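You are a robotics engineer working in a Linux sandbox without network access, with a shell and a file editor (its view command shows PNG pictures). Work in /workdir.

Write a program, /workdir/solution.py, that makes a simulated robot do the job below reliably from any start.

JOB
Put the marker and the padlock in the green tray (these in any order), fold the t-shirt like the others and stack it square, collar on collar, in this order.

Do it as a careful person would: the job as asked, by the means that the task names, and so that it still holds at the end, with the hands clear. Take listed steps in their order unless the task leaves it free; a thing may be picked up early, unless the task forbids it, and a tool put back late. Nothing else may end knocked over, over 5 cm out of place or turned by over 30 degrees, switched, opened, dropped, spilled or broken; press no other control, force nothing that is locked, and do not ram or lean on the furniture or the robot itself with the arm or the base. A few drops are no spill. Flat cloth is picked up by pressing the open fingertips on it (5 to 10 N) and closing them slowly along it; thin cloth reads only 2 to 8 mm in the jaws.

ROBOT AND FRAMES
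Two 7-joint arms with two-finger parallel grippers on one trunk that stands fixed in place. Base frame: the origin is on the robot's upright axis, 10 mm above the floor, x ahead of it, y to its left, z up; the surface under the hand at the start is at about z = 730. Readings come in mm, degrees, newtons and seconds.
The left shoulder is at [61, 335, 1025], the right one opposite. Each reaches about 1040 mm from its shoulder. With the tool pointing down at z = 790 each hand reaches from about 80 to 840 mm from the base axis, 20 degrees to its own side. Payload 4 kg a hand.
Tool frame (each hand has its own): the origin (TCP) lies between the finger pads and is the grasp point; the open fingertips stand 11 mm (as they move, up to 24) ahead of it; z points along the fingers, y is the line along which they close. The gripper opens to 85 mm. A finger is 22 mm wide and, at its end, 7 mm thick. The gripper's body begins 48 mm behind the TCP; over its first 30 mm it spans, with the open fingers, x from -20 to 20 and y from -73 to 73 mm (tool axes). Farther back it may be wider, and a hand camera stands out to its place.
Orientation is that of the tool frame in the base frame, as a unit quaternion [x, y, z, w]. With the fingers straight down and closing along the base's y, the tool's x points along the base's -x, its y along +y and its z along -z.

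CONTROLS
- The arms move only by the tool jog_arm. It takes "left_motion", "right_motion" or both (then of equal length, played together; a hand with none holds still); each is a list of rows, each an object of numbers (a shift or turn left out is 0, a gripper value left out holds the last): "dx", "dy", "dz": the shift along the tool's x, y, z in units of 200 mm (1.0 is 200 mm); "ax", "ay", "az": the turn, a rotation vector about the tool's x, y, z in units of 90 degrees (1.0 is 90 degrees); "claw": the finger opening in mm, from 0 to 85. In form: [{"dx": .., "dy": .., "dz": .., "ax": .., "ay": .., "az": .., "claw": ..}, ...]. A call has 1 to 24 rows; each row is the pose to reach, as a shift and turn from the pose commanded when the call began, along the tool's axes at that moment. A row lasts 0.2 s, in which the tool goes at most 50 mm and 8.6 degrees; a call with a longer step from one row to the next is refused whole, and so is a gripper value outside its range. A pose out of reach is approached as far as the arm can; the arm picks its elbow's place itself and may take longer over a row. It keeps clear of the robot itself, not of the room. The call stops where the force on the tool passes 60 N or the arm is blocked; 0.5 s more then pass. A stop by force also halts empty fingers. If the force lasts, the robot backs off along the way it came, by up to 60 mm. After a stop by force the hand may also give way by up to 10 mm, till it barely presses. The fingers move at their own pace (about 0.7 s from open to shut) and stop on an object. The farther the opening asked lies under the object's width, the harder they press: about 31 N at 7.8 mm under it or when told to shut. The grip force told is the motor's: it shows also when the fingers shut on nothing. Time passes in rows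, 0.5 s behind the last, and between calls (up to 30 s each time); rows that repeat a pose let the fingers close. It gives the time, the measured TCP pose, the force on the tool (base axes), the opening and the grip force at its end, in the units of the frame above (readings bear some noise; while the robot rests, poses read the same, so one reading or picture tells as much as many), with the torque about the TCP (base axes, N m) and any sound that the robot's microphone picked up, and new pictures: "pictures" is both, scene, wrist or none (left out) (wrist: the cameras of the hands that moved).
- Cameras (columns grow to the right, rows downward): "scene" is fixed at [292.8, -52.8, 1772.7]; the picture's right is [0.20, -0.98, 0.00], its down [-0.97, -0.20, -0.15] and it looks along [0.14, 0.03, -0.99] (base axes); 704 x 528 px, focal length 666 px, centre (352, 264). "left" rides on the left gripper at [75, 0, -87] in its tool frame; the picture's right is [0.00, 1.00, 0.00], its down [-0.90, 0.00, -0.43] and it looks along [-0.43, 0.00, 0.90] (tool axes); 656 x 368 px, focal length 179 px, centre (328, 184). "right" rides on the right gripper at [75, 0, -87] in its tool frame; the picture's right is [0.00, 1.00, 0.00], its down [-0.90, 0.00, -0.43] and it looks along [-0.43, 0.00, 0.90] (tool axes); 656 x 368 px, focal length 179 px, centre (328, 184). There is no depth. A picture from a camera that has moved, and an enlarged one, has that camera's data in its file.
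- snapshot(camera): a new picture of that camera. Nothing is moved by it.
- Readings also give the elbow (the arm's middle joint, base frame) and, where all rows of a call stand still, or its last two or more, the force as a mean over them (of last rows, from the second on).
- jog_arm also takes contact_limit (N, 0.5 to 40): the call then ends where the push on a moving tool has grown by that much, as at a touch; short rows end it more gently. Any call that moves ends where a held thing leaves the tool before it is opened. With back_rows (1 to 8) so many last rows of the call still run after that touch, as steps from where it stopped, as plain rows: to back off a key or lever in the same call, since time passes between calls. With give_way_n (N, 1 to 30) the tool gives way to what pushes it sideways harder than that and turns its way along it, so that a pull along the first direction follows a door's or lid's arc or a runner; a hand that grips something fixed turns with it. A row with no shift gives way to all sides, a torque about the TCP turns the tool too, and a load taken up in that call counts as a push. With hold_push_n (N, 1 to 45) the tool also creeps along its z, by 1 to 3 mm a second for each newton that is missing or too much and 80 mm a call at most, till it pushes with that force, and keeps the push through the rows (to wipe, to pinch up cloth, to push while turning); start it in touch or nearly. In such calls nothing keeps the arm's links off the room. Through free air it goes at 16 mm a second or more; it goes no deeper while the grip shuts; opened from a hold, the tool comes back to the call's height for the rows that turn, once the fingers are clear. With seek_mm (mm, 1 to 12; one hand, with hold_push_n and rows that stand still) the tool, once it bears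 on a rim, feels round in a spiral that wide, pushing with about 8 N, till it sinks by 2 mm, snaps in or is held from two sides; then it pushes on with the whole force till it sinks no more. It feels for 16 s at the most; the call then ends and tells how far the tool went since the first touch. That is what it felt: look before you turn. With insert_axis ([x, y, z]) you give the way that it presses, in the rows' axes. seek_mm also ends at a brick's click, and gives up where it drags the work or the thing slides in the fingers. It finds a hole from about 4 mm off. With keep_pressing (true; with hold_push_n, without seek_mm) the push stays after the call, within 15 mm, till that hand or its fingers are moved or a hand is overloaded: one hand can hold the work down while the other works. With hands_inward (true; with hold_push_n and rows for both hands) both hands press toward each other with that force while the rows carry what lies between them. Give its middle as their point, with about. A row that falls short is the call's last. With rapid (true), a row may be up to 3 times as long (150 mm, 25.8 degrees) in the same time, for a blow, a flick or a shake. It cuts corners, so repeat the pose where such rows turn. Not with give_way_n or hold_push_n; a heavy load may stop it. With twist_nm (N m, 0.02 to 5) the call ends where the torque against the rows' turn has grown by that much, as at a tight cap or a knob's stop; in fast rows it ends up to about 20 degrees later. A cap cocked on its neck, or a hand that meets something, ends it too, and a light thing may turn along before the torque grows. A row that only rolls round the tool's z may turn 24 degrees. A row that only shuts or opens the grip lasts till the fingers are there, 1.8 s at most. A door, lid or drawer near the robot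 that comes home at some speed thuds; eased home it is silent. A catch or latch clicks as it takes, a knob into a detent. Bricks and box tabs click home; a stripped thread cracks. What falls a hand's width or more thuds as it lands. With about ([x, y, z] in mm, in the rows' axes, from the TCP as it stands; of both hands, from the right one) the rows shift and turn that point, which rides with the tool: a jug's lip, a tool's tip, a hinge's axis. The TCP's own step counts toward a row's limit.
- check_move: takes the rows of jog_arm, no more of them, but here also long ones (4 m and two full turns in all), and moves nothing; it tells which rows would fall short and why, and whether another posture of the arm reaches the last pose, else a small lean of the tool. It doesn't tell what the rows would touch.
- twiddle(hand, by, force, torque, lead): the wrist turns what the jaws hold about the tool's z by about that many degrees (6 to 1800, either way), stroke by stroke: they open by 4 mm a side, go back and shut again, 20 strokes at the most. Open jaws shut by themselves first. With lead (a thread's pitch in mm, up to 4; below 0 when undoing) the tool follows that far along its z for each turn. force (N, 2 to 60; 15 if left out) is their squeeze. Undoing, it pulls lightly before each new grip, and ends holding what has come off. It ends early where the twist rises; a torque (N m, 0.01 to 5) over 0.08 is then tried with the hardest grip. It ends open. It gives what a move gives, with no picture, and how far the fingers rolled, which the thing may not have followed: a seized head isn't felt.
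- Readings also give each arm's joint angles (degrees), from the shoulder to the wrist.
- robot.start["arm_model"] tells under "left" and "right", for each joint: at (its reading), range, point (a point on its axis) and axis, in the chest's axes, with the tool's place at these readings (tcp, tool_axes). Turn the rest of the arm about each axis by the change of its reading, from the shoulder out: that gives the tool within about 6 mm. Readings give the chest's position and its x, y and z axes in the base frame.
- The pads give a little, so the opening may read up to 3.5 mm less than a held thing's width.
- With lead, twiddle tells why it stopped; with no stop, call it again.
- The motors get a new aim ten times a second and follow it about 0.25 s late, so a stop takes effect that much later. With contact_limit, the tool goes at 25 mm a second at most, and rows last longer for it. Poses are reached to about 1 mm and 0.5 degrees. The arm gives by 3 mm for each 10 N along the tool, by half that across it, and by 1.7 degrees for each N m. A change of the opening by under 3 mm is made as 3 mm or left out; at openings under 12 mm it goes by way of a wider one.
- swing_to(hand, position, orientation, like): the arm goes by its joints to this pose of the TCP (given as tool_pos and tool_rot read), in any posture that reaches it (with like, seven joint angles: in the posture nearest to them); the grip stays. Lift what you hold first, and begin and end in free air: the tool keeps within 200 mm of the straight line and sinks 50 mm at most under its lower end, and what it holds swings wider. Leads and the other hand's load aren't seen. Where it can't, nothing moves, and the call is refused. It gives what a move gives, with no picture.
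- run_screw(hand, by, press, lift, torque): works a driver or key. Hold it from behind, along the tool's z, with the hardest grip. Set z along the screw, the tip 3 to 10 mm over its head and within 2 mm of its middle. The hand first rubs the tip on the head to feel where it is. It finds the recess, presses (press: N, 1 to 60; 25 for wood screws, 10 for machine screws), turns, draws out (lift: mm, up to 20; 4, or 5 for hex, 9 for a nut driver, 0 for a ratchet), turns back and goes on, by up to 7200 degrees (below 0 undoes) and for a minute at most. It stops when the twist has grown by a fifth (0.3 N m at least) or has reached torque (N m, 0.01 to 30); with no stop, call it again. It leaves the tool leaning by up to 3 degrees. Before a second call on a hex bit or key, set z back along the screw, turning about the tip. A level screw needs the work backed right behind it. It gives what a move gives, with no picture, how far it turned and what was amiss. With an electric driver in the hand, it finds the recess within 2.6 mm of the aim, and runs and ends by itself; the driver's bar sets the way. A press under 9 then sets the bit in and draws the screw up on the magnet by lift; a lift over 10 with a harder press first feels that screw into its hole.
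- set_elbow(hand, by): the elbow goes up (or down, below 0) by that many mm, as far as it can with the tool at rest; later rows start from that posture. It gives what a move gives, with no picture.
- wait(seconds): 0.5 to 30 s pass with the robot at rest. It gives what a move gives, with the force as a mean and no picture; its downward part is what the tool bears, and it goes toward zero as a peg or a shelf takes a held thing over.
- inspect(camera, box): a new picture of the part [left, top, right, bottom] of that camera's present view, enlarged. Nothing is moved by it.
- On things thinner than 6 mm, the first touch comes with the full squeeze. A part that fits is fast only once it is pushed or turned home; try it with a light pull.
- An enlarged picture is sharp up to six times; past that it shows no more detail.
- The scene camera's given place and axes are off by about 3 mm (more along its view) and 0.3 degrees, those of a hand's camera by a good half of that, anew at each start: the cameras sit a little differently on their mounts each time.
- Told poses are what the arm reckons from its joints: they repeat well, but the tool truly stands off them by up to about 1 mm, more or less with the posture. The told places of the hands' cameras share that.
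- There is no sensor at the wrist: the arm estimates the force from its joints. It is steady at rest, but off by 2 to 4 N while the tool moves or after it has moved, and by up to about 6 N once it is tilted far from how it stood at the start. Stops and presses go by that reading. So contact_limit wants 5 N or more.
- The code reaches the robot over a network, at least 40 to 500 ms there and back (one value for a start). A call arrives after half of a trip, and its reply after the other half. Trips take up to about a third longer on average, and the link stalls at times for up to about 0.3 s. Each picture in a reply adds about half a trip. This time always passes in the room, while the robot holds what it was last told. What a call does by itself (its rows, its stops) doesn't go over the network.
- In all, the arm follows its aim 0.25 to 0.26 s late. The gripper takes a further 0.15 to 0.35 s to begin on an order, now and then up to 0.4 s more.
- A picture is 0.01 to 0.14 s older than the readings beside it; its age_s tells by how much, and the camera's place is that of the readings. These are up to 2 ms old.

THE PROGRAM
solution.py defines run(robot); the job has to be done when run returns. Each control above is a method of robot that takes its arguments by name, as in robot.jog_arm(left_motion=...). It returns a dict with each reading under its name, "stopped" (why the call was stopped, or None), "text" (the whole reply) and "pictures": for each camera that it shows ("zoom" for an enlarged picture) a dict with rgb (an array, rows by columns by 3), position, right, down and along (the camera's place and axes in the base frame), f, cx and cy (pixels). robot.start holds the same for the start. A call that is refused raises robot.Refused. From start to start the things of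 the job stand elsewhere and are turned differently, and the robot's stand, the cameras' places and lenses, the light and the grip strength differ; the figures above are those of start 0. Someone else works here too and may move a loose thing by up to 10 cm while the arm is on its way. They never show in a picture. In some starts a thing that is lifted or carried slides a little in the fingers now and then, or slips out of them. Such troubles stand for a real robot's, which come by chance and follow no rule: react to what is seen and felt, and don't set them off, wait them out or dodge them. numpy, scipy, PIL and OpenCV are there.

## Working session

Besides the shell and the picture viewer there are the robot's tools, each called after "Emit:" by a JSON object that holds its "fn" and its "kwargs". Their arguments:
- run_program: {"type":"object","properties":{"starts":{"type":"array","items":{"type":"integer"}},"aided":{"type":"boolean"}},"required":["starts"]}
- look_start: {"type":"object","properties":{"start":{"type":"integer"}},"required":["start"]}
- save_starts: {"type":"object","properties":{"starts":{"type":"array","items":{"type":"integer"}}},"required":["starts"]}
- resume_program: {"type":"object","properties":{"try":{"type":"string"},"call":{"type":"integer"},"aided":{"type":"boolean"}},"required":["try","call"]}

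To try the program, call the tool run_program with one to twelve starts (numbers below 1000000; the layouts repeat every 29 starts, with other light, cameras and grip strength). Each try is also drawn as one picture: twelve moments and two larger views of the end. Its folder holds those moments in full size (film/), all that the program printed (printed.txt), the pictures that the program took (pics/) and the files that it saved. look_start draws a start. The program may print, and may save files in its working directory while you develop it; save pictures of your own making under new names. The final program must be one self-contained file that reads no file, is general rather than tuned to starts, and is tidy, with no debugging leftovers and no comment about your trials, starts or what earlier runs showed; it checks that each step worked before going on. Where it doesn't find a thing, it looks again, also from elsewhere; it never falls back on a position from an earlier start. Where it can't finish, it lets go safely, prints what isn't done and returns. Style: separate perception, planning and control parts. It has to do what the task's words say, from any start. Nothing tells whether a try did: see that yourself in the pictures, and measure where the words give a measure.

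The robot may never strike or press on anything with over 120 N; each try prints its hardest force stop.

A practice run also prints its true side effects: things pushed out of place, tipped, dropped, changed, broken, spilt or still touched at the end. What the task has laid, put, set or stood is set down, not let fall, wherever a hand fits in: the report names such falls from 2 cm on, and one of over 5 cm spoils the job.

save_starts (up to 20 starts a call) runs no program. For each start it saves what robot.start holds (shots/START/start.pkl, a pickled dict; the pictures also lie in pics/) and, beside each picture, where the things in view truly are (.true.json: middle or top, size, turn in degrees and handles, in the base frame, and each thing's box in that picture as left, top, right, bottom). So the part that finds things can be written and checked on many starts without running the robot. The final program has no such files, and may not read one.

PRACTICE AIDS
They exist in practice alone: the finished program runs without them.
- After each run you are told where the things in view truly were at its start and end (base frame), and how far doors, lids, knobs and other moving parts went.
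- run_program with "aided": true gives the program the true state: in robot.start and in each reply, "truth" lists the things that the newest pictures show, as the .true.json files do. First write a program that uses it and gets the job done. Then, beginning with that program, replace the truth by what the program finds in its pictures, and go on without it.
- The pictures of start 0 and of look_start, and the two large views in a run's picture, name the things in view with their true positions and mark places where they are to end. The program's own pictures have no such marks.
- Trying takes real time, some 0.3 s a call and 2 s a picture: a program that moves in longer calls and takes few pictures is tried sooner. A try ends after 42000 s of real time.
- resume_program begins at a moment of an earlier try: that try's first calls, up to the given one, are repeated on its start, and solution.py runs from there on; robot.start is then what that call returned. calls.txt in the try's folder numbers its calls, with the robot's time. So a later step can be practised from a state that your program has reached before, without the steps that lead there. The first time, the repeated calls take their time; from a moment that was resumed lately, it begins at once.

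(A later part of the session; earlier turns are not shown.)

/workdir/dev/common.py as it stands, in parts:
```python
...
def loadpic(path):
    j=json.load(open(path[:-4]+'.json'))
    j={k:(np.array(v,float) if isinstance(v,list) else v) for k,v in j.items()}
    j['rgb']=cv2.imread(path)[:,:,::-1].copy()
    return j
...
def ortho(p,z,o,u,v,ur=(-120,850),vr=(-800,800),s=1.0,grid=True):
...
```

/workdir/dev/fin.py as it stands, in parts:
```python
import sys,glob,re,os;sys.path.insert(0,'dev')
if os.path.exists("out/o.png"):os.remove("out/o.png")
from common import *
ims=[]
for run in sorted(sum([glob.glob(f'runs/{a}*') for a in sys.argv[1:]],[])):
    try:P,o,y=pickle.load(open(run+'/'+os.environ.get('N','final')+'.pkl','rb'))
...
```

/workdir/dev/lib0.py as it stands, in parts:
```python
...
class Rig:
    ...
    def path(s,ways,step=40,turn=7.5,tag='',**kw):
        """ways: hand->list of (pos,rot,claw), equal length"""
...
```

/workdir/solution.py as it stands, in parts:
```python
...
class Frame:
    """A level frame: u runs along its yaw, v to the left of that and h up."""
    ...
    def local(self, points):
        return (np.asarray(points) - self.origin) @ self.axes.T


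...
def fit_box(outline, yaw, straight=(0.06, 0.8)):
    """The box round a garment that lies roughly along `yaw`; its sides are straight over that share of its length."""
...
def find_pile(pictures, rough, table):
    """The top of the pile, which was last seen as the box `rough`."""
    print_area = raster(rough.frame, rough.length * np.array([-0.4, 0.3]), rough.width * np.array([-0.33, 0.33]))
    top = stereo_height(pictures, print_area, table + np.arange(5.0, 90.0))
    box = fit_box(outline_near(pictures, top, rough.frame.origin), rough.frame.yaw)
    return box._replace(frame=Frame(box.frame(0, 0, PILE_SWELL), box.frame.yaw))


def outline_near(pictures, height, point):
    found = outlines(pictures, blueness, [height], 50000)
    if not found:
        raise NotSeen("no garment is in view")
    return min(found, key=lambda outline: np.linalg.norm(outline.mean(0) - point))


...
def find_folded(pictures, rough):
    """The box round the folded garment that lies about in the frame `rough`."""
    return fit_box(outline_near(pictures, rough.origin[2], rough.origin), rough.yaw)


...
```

View /workdir/runs/038_start205/film.png

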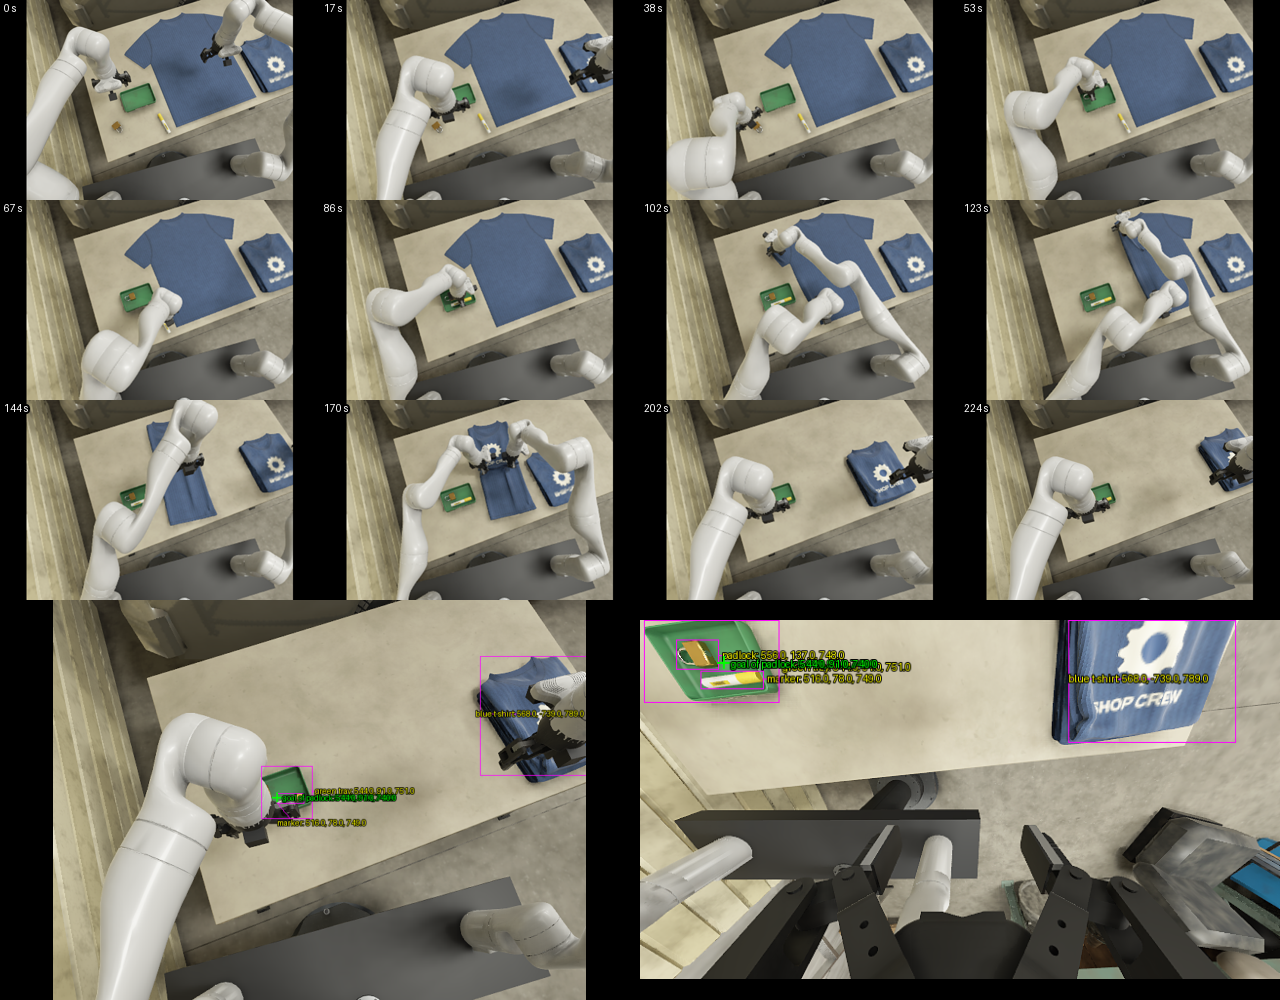

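```bash
cd /workdir && ls runs/038_start205 runs/038_start205/pics runs/038_start205/film; cat runs/038_start205/printed.txt; tail -15 runs/038_start205/calls.txt | cut -c1-200; cat runs/038_start205/pics/$(ls runs/038_start205/pics | grep json | tail -1)
```

```text
runs/038_start205:
calls.txt
film
film.png
pics
printed.txt
solution.py

runs/038_start205/film:
00_0s.png
01_17s.png
02_38s.png
03_53s.png
04_67s.png
05_86s.png
06_102s.png
07_123s.png
08_144s.png
09_170s.png
10_202s.png
11_224s.png

runs/038_start205/pics:
000_left.json
000_left.png
000_right.json
000_right.png
000_scene.json
000_scene.png
006_left.json
006_left.png
007_right.json
007_right.png
009_left.json
009_left.png
010_right.json
010_right.png
013_left.json
013_left.png
014_right.json
014_right.png
016_right.json
016_right.png
019_right.json
019_right.png
021_left.json
021_left.png
024_left.json
024_left.png
037_left.json
037_left.png
040_left.json
040_left.png
053_left.json
053_left.png
056_left.json
056_left.png
057_right.json
057_right.png
067_left.json
067_left.png
068_right.json
068_right.png
075_left.json
075_left.png
080_left.json
080_left.png
081_right.json
081_right.png
088_right.json
088_right.png
090_right.json
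090_right.png
102_left.json
102_left.png
104_right.json
104_right.png
106_right.json
106_right.png
115_right.json
115_right.png
117_right.json
117_right.png
79 191.7 s snapshot
80 195.3 s jog_arm
81 195.5 s snapshot
82 197.9 s jog_arm
83 198.1 s snapshot
84 200.0 s jog_arm
85 202.5 s jog_arm
86 206.0 s jog_arm
87 211.5 s jog_arm
88 213.8 s jog_arm
89 217.1 s jog_arm
90 217.3 s snapshot
91 219.7 s jog_arm
92 219.9 s snapshot
93 223.5 s jog_arm
{"position": [584.1, -770.5, 1210.5], "right": [0.1307, -0.9855, 0.1086], "down": [-0.9517, -0.094, 0.2925], "along": [-0.278, -0.1415, -0.9501], "f": 179.3, "cx": 328.0, "cy": 184.0, "age_s": 0.051}
```

```bash
cd /workdir && cat > dev/fin2.py <<'EOF'
import sys,glob,re,os;sys.path.insert(0,'dev');sys.path.insert(0,'.')
if os.path.exists("out/o.png"):os.remove("out/o.png")
from common import *
import solution as S
ims=[]
for run in sorted(sum([glob.glob(f'runs/{a}*') for a in sys.argv[1:]],[])):
  try:
    L=sorted(glob.glob(run+'/pics/*_left.png'))[-1]
    R=sorted(glob.glob(run+'/pics/*_right.png'))
    ld=lambda f:dict(loadpic(f),opening=85)
    before=[ld(f) for f in R if f<L][-2:];after=[ld(f) for f in R if f>L]
    first=[ld(f) for f in R[4:6]]
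    def rough(P):
        p=P[1];o=p['position'];d=p['along']-0.5*p['down'];c=o+d*(775-o[2])/d[2]
        return S.fit_box(S.outline_near(P,775,c),0)
    pile0=S.find_pile(first,rough(first),735)
    pile=S.find_pile(before,rough(before),735)
    top=S.Frame(pile.frame(0,0,8),pile.frame.yaw)
    st=S.find_folded(after[:2],top)
    loc=pile.frame.local(S.outline_near(after[:1],top.origin[2],top.origin));loc2=pile.frame.local(S.outline_near(after[1:2],top.origin[2],top.origin))
    en=S.find_folded(after[-2:],S.Frame(pile0.frame(0,0,8),pile0.frame.yaw))
    print(run[5:],'pile %.0fx%.0f stack %.0fx%.0f end %.0fx%.0f | over L %.0f R %.0f far %.0f near %.0f | moved %s turned %.0f'%(pile.length,pile.width,st.length,st.width,en.length,en.width,loc[:,1].max()-pile.width/2,-loc2[:,1].min()-pile.width/2,loc2[:,0].max()-pile.length/2,-loc2[:,0].min()-pile.length/2,pile0.frame.local(en.frame.origin)[:2].round(),en.frame.yaw-pile0.frame.yaw),open(run+'/printed.txt').read().count('\n'))
    def tile(p,f,txt):
        im=ortho(p,f.origin[2],f.origin,f.ahead,f.left,(-215,215),(-180,180),1,False)
        a,b=int(pile.width/2),int(pile.length/2)
        cv2.rectangle(im,(180-a,215-b),(180+a,215+b),(255,0,0),1);cv2.putText(im,txt,(4,14),0,.5,(255,0,0),1);return im
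    m=os.environ.get('M','ab')
    if 'a' in m: ims.append(tile(after[0],top,run[5:]))
    if 'b' in m: ims.append(tile(after[-2],en.frame,run[5:]+' end'))
    if 'c' in m: ims.append(tile(after[-1],en.frame,run[5:]+' end R'))
  except Exception as e: print(run,repr(e))
n=4 if len(ims) not in(9,10) else 5
while len(ims)%n and len(ims)>n:ims.append(ims[0]*0)
cv2.imwrite('out/o.png',np.vstack([np.hstack(ims[i:i+n]) for i in range(0,len(ims),n)])[...,::-1])
EOF
python dev/fin2.py 038
```

```text
038_start205 pile 353x273 stack 360x271 end 362x273 | over L 2 R 5 far 11 near 1 | moved [17. -4.] turned 3 0
038_start220 pile 351x271 stack 364x268 end 357x270 | over L 7 R 1 far -0 near 29 | moved [-1. -1.] turned 3 1
```

View /workdir/out/o.png

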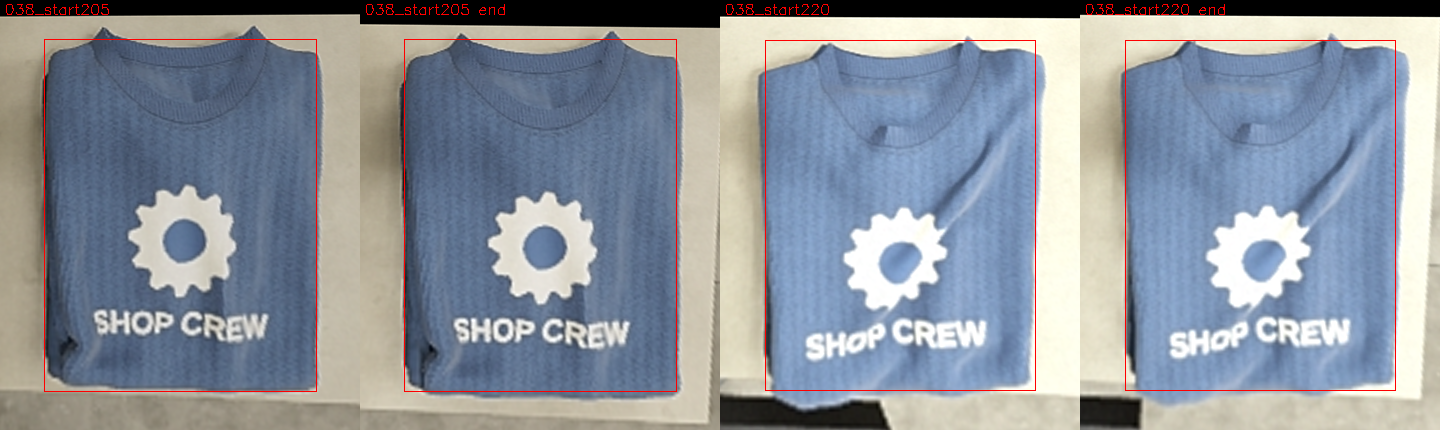

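```bash
cd /workdir && ls runs/038_start220/pics | grep png | tr '\n' ' '; tail -42 runs/038_start220/calls.txt | tr '\n' ';'; python - <<'EOF'
import sys,glob;sys.path.insert(0,'dev')
from common import *
r='runs/038_start220'
fs=sorted(glob.glob(r+'/pics/*.png'))
ims=[cv2.imread(f) for f in fs[-9:]]
ims=[ims[0],ims[1],ims[4],ims[5],ims[7],ims[8]]
cv2.imwrite('out/o2.png',np.vstack([np.hstack(ims[i:i+2]) for i in (0,2,4)]))
EOF
```

```text
000_left.png 000_right.png 000_scene.png 006_left.png 007_right.png 009_left.png 010_right.png 013_left.png 014_right.png 016_right.png 019_right.png 021_left.png 024_left.png 032_left.png 034_left.png 048_left.png 050_left.png 064_left.png 067_left.png 068_right.png 078_left.png 079_right.png 086_left.png 091_left.png 092_right.png 098_right.png 101_right.png 113_left.png 115_right.png 117_right.png 125_right.png 127_right.png 60 135.5 s snapshot;61 135.9 s snapshot;62 139.4 s jog_arm;63 143.4 s jog_arm;64 144.6 s jog_arm;65 148.3 s jog_arm;66 148.6 s snapshot;67 152.9 s jog_arm;68 156.1 s jog_arm;69 158.7 s jog_arm;70 159.0 s snapshot;71 159.4 s snapshot;72 164.1 s jog_arm;73 167.3 s jog_arm;74 168.9 s jog_arm;75 172.2 s jog_arm;76 172.5 s snapshot;77 175.0 s jog_arm;78 175.3 s snapshot;79 179.9 s jog_arm;80 191.7 s jog_arm;81 192.7 s jog_arm;82 196.7 s jog_arm;83 201.8 s jog_arm;84 206.9 s jog_arm;85 210.1 s jog_arm;86 214.0 s jog_arm;87 214.3 s snapshot;88 217.7 s jog_arm;89 218.0 s snapshot;90 220.5 s jog_arm;91 220.9 s snapshot;92 222.8 s jog_arm;93 225.0 s jog_arm;94 228.6 s jog_arm;95 232.1 s jog_arm;96 233.7 s jog_arm;97 237.1 s jog_arm;98 237.3 s snapshot;99 239.8 s jog_arm;100 240.1 s snapshot;101 242.8 s jog_arm;
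```

View /workdir/out/o2.png

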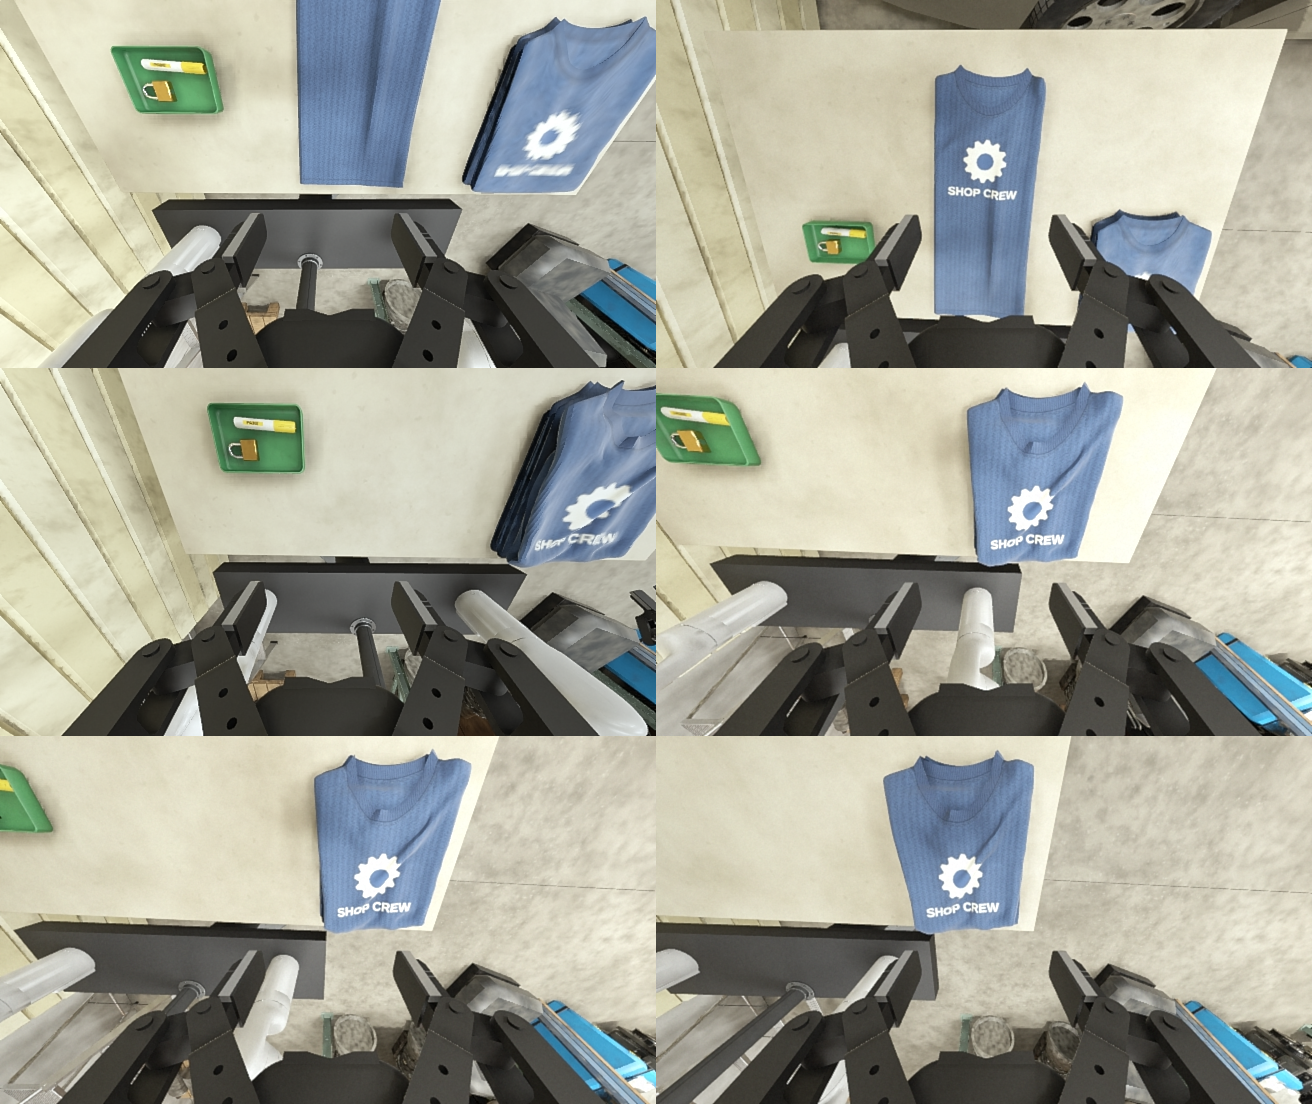

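Emit:
{"fn": "run_program", "kwargs": {"starts": [300,301,302,303,304,305,306,307,308,309,310,311], "aided": false}}

```text
start 300: the program ran to its end; ended at 216 s after 93 calls; force stops 0; side effects: none; picture: runs/039_start300/film.png
truly, at the start (base frame, mm): marker middle [359.0, 257.0, 758.0], turned 29.0 degrees; finds top [536.0, 299.0, 752.0], turned -89.0 degrees; padlock middle [346.0, 422.0, 756.0], turned -177.0 degrees; blue t-shirt middle [680.0, -88.0, 751.0], its own corners (two of the hem, then the upper outer ends) [[319.0, -345.0, 750.0], [308.0, 152.0, 750.0], [854.0, 278.0, 750.0], [871.0, -446.0, 750.0]], the middle of its top edge [993.0, -81.0, 750.0], 100% lying open; green tray middle [536.0, 299.0, 763.0], turned -89.0 degrees
truly, at the end (base frame, mm): marker middle [512.0, 282.0, 762.0], turned -89.0 degrees; finds top [537.0, 299.0, 752.0], turned -89.0 degrees; padlock middle [548.0, 336.0, 760.0], turned -179.0 degrees; blue t-shirt middle [482.0, -524.0, 801.0], its own corners (two of the hem, then the upper outer ends) [[622.0, -484.0, 798.0], [650.0, -617.0, 795.0], [547.0, -465.0, 808.0], [556.0, -521.0, 793.0]], the middle of its top edge [659.0, -520.0, 789.0], 27% lying open; folded blue t-shirt middle [489.0, -521.0, 778.0], turned -86.0 degrees; folded blue t-shirt middle [504.0, -519.0, 758.0], turned -88.0 degrees; green tray middle [537.0, 299.0, 763.0], turned -89.0 degrees

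start 301: the program ran to its end; ended at 209 s after 93 calls; force stops 0; side effects: none; picture: runs/039_start301/film.png
truly, at the start (base frame, mm): marker middle [388.0, 97.0, 741.0], turned 15.0 degrees; finds top [527.0, 163.0, 736.0], turned -90.0 degrees; padlock middle [376.0, 218.0, 740.0], turned -2.0 degrees; blue t-shirt middle [661.0, -228.0, 734.0], its own corners (two of the hem, then the upper outer ends) [[293.0, -475.0, 734.0], [295.0, 22.0, 734.0], [845.0, 134.0, 733.0], [842.0, -590.0, 733.0]], the middle of its top edge [974.0, -229.0, 734.0], 100% lying open; green tray middle [527.0, 163.0, 747.0], turned -90.0 degrees
truly, at the end (base frame, mm): marker middle [503.0, 151.0, 745.0], turned -90.0 degrees; finds top [527.0, 163.0, 736.0], turned -90.0 degrees; padlock middle [541.0, 204.0, 744.0], turned 0.0 degrees; blue t-shirt middle [460.0, -676.0, 785.0], its own corners (two of the hem, then the upper outer ends) [[612.0, -643.0, 775.0], [597.0, -742.0, 793.0], [532.0, -624.0, 788.0], [543.0, -690.0, 782.0]], the middle of its top edge [633.0, -659.0, 773.0], 27% lying open; green tray middle [527.0, 163.0, 747.0], turned -90.0 degrees; folded blue t-shirt middle [466.0, -674.0, 761.0], turned -87.0 degrees

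start 302: the program ran to its end; ended at 209 s after 93 calls; force stops 0; side effects: none; picture: runs/039_start302/film.png
truly, at the start (base frame, mm): marker middle [387.0, 86.0, 745.0], turned -10.0 degrees; finds top [530.0, 196.0, 740.0], turned -86.0 degrees; padlock middle [394.0, 204.0, 744.0], turned 47.0 degrees; blue t-shirt middle [692.0, -183.0, 738.0], its own corners (two of the hem, then the upper outer ends) [[342.0, -457.0, 738.0], [308.0, 40.0, 738.0], [849.0, 190.0, 737.0], [898.0, -532.0, 737.0]], the middle of its top edge [1004.0, -162.0, 738.0], 100% lying open; green tray middle [530.0, 196.0, 751.0], turned -86.0 degrees
truly, at the end (base frame, mm): marker middle [505.0, 180.0, 749.0], turned -86.0 degrees; finds top [530.0, 196.0, 740.0], turned -86.0 degrees; padlock middle [540.0, 238.0, 748.0], turned 4.0 degrees; blue t-shirt middle [514.0, -640.0, 790.0], its own corners (two of the hem, then the upper outer ends) [[622.0, -603.0, 784.0], [659.0, -683.0, 785.0], [611.0, -636.0, 796.0], [593.0, -627.0, 780.0]], the middle of its top edge [690.0, -623.0, 777.0], 28% lying open; green tray middle [530.0, 196.0, 751.0], turned -86.0 degrees; folded blue t-shirt middle [526.0, -632.0, 765.0], turned -82.0 degrees

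start 303: the program ran to its end; ended at 211 s after 93 calls; force stops 0; side effects: none; picture: runs/039_start303/film.png
truly, at the start (base frame, mm): marker middle [386.0, 181.0, 757.0], turned -18.0 degrees; finds top [532.0, 221.0, 752.0], turned -94.0 degrees; padlock middle [321.0, 267.0, 756.0], turned -151.0 degrees; blue t-shirt middle [637.0, -178.0, 750.0], its own corners (two of the hem, then the upper outer ends) [[252.0, -398.0, 750.0], [290.0, 98.0, 750.0], [847.0, 169.0, 749.0], [792.0, -553.0, 749.0]], the middle of its top edge [950.0, -201.0, 750.0], 100% lying open; green tray middle [532.0, 221.0, 763.0], turned -94.0 degrees
truly, at the end (base frame, mm): marker middle [513.0, 206.0, 762.0], turned -94.0 degrees; finds top [532.0, 221.0, 752.0], turned -94.0 degrees; padlock middle [550.0, 260.0, 760.0], turned 176.0 degrees; blue t-shirt middle [391.0, -594.0, 801.0], its own corners (two of the hem, then the upper outer ends) [[532.0, -572.0, 796.0], [551.0, -665.0, 792.0], [469.0, -551.0, 811.0], [469.0, -603.0, 794.0]], the middle of its top edge [566.0, -602.0, 789.0], 26% lying open; folded blue t-shirt middle [400.0, -594.0, 777.0], turned -90.0 degrees; folded blue t-shirt middle [416.0, -590.0, 757.0], turned -92.0 degrees; green tray middle [532.0, 221.0, 763.0], turned -94.0 degrees

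start 304: the program ran to its end; ended at 201 s after 93 calls; force stops 0; side effects: none; picture: runs/039_start304/film.png
truly, at the start (base frame, mm): marker middle [323.0, 224.0, 742.0], turned 7.0 degrees; finds top [474.0, 264.0, 736.0], turned -90.0 degrees; padlock middle [301.0, 327.0, 740.0], turned -73.0 degrees; blue t-shirt middle [606.0, -127.0, 735.0], its own corners (two of the hem, then the upper outer ends) [[237.0, -373.0, 734.0], [240.0, 125.0, 734.0], [791.0, 234.0, 734.0], [785.0, -490.0, 734.0]], the middle of its top edge [919.0, -129.0, 734.0], 100% lying open; green tray middle [474.0, 264.0, 747.0], turned -90.0 degrees
truly, at the end (base frame, mm): marker middle [445.0, 252.0, 746.0], turned -90.0 degrees; finds top [474.0, 264.0, 736.0], turned -90.0 degrees; padlock middle [486.0, 306.0, 744.0], turned -180.0 degrees; blue t-shirt middle [397.0, -550.0, 787.0], its own corners (two of the hem, then the upper outer ends) [[539.0, -481.0, 773.0], [549.0, -580.0, 776.0], [481.0, -565.0, 806.0], [501.0, -561.0, 795.0]], the middle of its top edge [569.0, -541.0, 773.0], 27% lying open; folded blue t-shirt middle [401.0, -555.0, 762.0], turned -88.0 degrees; folded blue t-shirt middle [416.0, -554.0, 741.0], turned -89.0 degrees; green tray middle [474.0, 264.0, 747.0], turned -90.0 degrees

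start 305: the program ran to its end; ended at 219 s after 100 calls; force stops 0; side effects: none; picture: runs/039_start305/film.png
truly, at the start (base frame, mm): marker middle [319.0, 109.0, 748.0], turned 14.0 degrees; finds top [495.0, 196.0, 743.0], turned -90.0 degrees; padlock middle [355.0, 235.0, 747.0], turned -97.0 degrees; blue t-shirt middle [631.0, -194.0, 741.0], its own corners (two of the hem, then the upper outer ends) [[264.0, -443.0, 741.0], [263.0, 54.0, 741.0], [812.0, 169.0, 740.0], [814.0, -555.0, 740.0]], the middle of its top edge [944.0, -193.0, 741.0], 100% lying open; green tray middle [495.0, 196.0, 754.0], turned -90.0 degrees
truly, at the end (base frame, mm): marker middle [510.0, 181.0, 753.0], turned -91.0 degrees; finds top [495.0, 196.0, 743.0], turned -90.0 degrees; padlock middle [480.0, 237.0, 751.0], turned -180.0 degrees; blue t-shirt middle [429.0, -634.0, 792.0], its own corners (two of the hem, then the upper outer ends) [[573.0, -606.0, 790.0], [593.0, -711.0, 783.0], [498.0, -578.0, 809.0], [513.0, -645.0, 783.0]], the middle of its top edge [603.0, -622.0, 780.0], 26% lying open; green tray middle [495.0, 196.0, 754.0], turned -90.0 degrees; folded blue t-shirt middle [438.0, -632.0, 768.0], turned -87.0 degrees; folded blue t-shirt middle [453.0, -628.0, 748.0], turned -88.0 degrees
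Trying again: the fingers did not come down beside the padlock.

start 306: the program ran to its end; ended at 208 s after 93 calls; force stops 0; side effects: none; picture: runs/039_start306/film.png
truly, at the start (base frame, mm): marker middle [352.0, 183.0, 758.0], turned 27.0 degrees; finds top [504.0, 232.0, 752.0], turned -83.0 degrees; padlock middle [318.0, 302.0, 756.0], turned -59.0 degrees; blue t-shirt middle [683.0, -140.0, 750.0], its own corners (two of the hem, then the upper outer ends) [[347.0, -430.0, 750.0], [290.0, 64.0, 750.0], [822.0, 241.0, 750.0], [906.0, -479.0, 750.0]], the middle of its top edge [994.0, -104.0, 750.0], 100% lying open; green tray middle [504.0, 232.0, 763.0], turned -83.0 degrees
truly, at the end (base frame, mm): marker middle [481.0, 216.0, 762.0], turned -84.0 degrees; finds top [504.0, 232.0, 752.0], turned -83.0 degrees; padlock middle [513.0, 277.0, 760.0], turned -173.0 degrees; blue t-shirt middle [527.0, -619.0, 802.0], its own corners (two of the hem, then the upper outer ends) [[643.0, -587.0, 796.0], [685.0, -662.0, 794.0], [609.0, -584.0, 819.0], [621.0, -583.0, 806.0]], the middle of its top edge [697.0, -589.0, 789.0], 27% lying open; green tray middle [504.0, 232.0, 763.0], turned -83.0 degrees; folded blue t-shirt middle [532.0, -618.0, 778.0], turned -80.0 degrees; folded blue t-shirt middle [546.0, -612.0, 757.0], turned -82.0 degrees

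start 307: the program ran to its end; ended at 206 s after 93 calls; force stops 0; side effects: none; picture: runs/039_start307/film.png
truly, at the start (base frame, mm): marker middle [328.0, 239.0, 752.0], turned 13.0 degrees; finds top [493.0, 263.0, 746.0], turned -91.0 degrees; padlock middle [359.0, 375.0, 750.0], turned -24.0 degrees; blue t-shirt middle [625.0, -128.0, 745.0], its own corners (two of the hem, then the upper outer ends) [[255.0, -374.0, 744.0], [260.0, 124.0, 744.0], [810.0, 232.0, 744.0], [803.0, -492.0, 744.0]], the middle of its top edge [938.0, -131.0, 744.0], 100% lying open; green tray middle [493.0, 263.0, 757.0], turned -91.0 degrees
truly, at the end (base frame, mm): marker middle [466.0, 250.0, 756.0], turned -90.0 degrees; finds top [493.0, 263.0, 746.0], turned -91.0 degrees; padlock middle [506.0, 303.0, 754.0], turned -2.0 degrees; blue t-shirt middle [405.0, -576.0, 795.0], its own corners (two of the hem, then the upper outer ends) [[540.0, -545.0, 786.0], [564.0, -619.0, 788.0], [467.0, -514.0, 807.0], [479.0, -587.0, 787.0]], the middle of its top edge [583.0, -579.0, 783.0], 26% lying open; folded blue t-shirt middle [415.0, -572.0, 772.0], turned -88.0 degrees; folded blue t-shirt middle [430.0, -570.0, 751.0], turned -90.0 degrees; green tray middle [493.0, 263.0, 757.0], turned -91.0 degrees

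start 308: the program ran to its end; ended at 233 s after 93 calls; force stops 0; side effects: none; picture: runs/039_start308/film.png
truly, at the start (base frame, mm): marker middle [376.0, 141.0, 751.0], turned -8.0 degrees; finds top [575.0, 166.0, 745.0], turned -95.0 degrees; padlock middle [433.0, 232.0, 749.0], turned 7.0 degrees; blue t-shirt middle [673.0, -235.0, 743.0], its own corners (two of the hem, then the upper outer ends) [[285.0, -448.0, 743.0], [331.0, 47.0, 743.0], [888.0, 109.0, 743.0], [821.0, -612.0, 743.0]], the middle of its top edge [985.0, -264.0, 743.0], 100% lying open; green tray middle [575.0, 166.0, 756.0], turned -95.0 degrees
truly, at the end (base frame, mm): marker middle [553.0, 156.0, 755.0], turned -95.0 degrees; finds top [575.0, 166.0, 745.0], turned -95.0 degrees; padlock middle [596.0, 207.0, 753.0], turned -6.0 degrees; blue t-shirt middle [430.0, -678.0, 794.0], its own corners (two of the hem, then the upper outer ends) [[575.0, -657.0, 785.0], [582.0, -724.0, 787.0], [512.0, -644.0, 808.0], [514.0, -707.0, 789.0]], the middle of its top edge [601.0, -691.0, 782.0], 27% lying open; green tray middle [575.0, 166.0, 756.0], turned -95.0 degrees; folded blue t-shirt middle [442.0, -673.0, 771.0], turned -91.0 degrees

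start 309: the program ran to its end; ended at 214 s after 93 calls; force stops 0; side effects: none; picture: runs/039_start309/film.png
truly, at the start (base frame, mm): marker middle [318.0, 107.0, 754.0], turned 1.0 degrees; finds top [492.0, 190.0, 748.0], turned -86.0 degrees; padlock middle [294.0, 210.0, 752.0], turned 17.0 degrees; blue t-shirt middle [654.0, -190.0, 747.0], its own corners (two of the hem, then the upper outer ends) [[304.0, -463.0, 746.0], [270.0, 33.0, 746.0], [811.0, 184.0, 746.0], [860.0, -539.0, 746.0]], the middle of its top edge [966.0, -168.0, 746.0], 100% lying open; green tray middle [492.0, 190.0, 759.0], turned -86.0 degrees
truly, at the end (base frame, mm): marker middle [470.0, 178.0, 758.0], turned -86.0 degrees; finds top [493.0, 190.0, 748.0], turned -86.0 degrees; padlock middle [506.0, 237.0, 756.0], turned 3.0 degrees; blue t-shirt middle [483.0, -647.0, 798.0], its own corners (two of the hem, then the upper outer ends) [[602.0, -610.0, 797.0], [655.0, -712.0, 788.0], [566.0, -616.0, 813.0], [555.0, -666.0, 795.0]], the middle of its top edge [655.0, -626.0, 785.0], 27% lying open; green tray middle [493.0, 190.0, 759.0], turned -86.0 degrees; folded blue t-shirt middle [491.0, -642.0, 774.0], turned -83.0 degrees; folded blue t-shirt middle [505.0, -638.0, 754.0], turned -85.0 degrees

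start 310: the program ran to its end; ended at 223 s after 94 calls; force stops 0; side effects: none; picture: runs/039_start310/film.png
truly, at the start (base frame, mm): marker middle [336.0, 227.0, 750.0], turned -22.0 degrees; finds top [488.0, 278.0, 744.0], turned -92.0 degrees; padlock middle [347.0, 387.0, 748.0], turned -110.0 degrees; blue t-shirt middle [607.0, -118.0, 742.0], its own corners (two of the hem, then the upper outer ends) [[230.0, -351.0, 742.0], [250.0, 146.0, 742.0], [804.0, 237.0, 742.0], [774.0, -487.0, 741.0]], the middle of its top edge [920.0, -131.0, 742.0], 100% lying open; green tray middle [488.0, 278.0, 755.0], turned -92.0 degrees
truly, at the end (base frame, mm): marker middle [464.0, 265.0, 754.0], turned -93.0 degrees; finds top [488.0, 278.0, 744.0], turned -92.0 degrees; padlock middle [505.0, 319.0, 752.0], turned 178.0 degrees; blue t-shirt middle [378.0, -553.0, 793.0], its own corners (two of the hem, then the upper outer ends) [[514.0, -523.0, 787.0], [536.0, -599.0, 785.0], [451.0, -513.0, 811.0], [446.0, -560.0, 798.0]], the middle of its top edge [555.0, -553.0, 781.0], 27% lying open; folded blue t-shirt middle [388.0, -551.0, 770.0], turned -89.0 degrees; folded blue t-shirt middle [403.0, -548.0, 749.0], turned -91.0 degrees; green tray middle [488.0, 278.0, 755.0], turned -92.0 degrees

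start 311: the program ran to its end; ended at 229 s after 96 calls; force stops 0; side effects: none; picture: runs/039_start311/film.png
truly, at the start (base frame, mm): marker middle [278.0, 177.0, 743.0], turned 10.0 degrees; finds top [469.0, 234.0, 737.0], turned -91.0 degrees; padlock middle [280.0, 377.0, 741.0], turned 170.0 degrees; blue t-shirt middle [595.0, -159.0, 735.0], its own corners (two of the hem, then the upper outer ends) [[221.0, -399.0, 735.0], [233.0, 99.0, 735.0], [785.0, 199.0, 735.0], [768.0, -525.0, 735.0]], the middle of its top edge [908.0, -166.0, 735.0], 100% lying open; green tray middle [469.0, 234.0, 748.0], turned -91.0 degrees
truly, at the end (base frame, mm): marker middle [445.0, 225.0, 747.0], turned -91.0 degrees; finds top [469.0, 234.0, 737.0], turned -91.0 degrees; padlock middle [485.0, 278.0, 745.0], turned 179.0 degrees; blue t-shirt middle [377.0, -590.0, 787.0], its own corners (two of the hem, then the upper outer ends) [[530.0, -543.0, 778.0], [530.0, -650.0, 788.0], [458.0, -549.0, 796.0], [453.0, -600.0, 777.0]], the middle of its top edge [550.0, -586.0, 774.0], 26% lying open; folded blue t-shirt middle [385.0, -587.0, 763.0], turned -88.0 degrees; green tray middle [469.0, 234.0, 748.0], turned -91.0 degrees; folded blue t-shirt middle [400.0, -584.0, 742.0], turned -90.0 degrees
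```

```bash
cd /workdir && M=b python dev/fin2.py 039
```

```text
039_start300 pile 351x272 stack 363x273 end 363x273 | over L 2 R 11 far 13 near 2 | moved [6. 2.] turned 1 0
039_start301 pile 353x272 stack 362x269 end 360x268 | over L 2 R 8 far 10 near 2 | moved [15.  1.] turned 2 0
039_start302 pile 352x272 stack 362x280 end 361x281 | over L 2 R 20 far 9 near 7 | moved [  8. -10.] turned 1 0
039_start303 pile 351x273 stack 372x266 end 362x268 | over L 1 R 5 far 9 near 19 | moved [ 7. -1.] turned 2 0
039_start304 pile 352x273 stack 367x275 end 361x273 | over L 26 R 2 far 10 near 19 | moved [8. 8.] turned 5 0
039_start305 pile 353x274 stack 365x270 end 363x270 | over L 2 R 9 far 6 near 10 | moved [ 9. -5.] turned 2 1
039_start306 pile 353x274 stack 360x277 end 360x278 | over L 9 R 9 far 11 near -1 | moved [ 8. -1.] turned 3 0
039_start307 pile 352x272 stack 364x270 end 361x270 | over L 2 R 9 far 8 near 17 | moved [ 5. -4.] turned 2 0
039_start308 pile 352x271 stack 361x275 end 358x276 | over L 2 R 22 far 0 near 15 | moved [10. -9.] turned 1 0
039_start309 pile 352x273 stack 363x271 end 365x273 | over L 2 R 14 far 11 near 7 | moved [14. -4.] turned 2 0
039_start310 pile 351x271 stack 366x273 end 360x274 | over L 3 R 7 far 9 near 16 | moved [ 7. -5.] turned 2 0
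039_start311 pile 353x272 stack 369x270 end 360x271 | over L 2 R 5 far 6 near 16 | moved [ 6. -2.] turned 2 0
```

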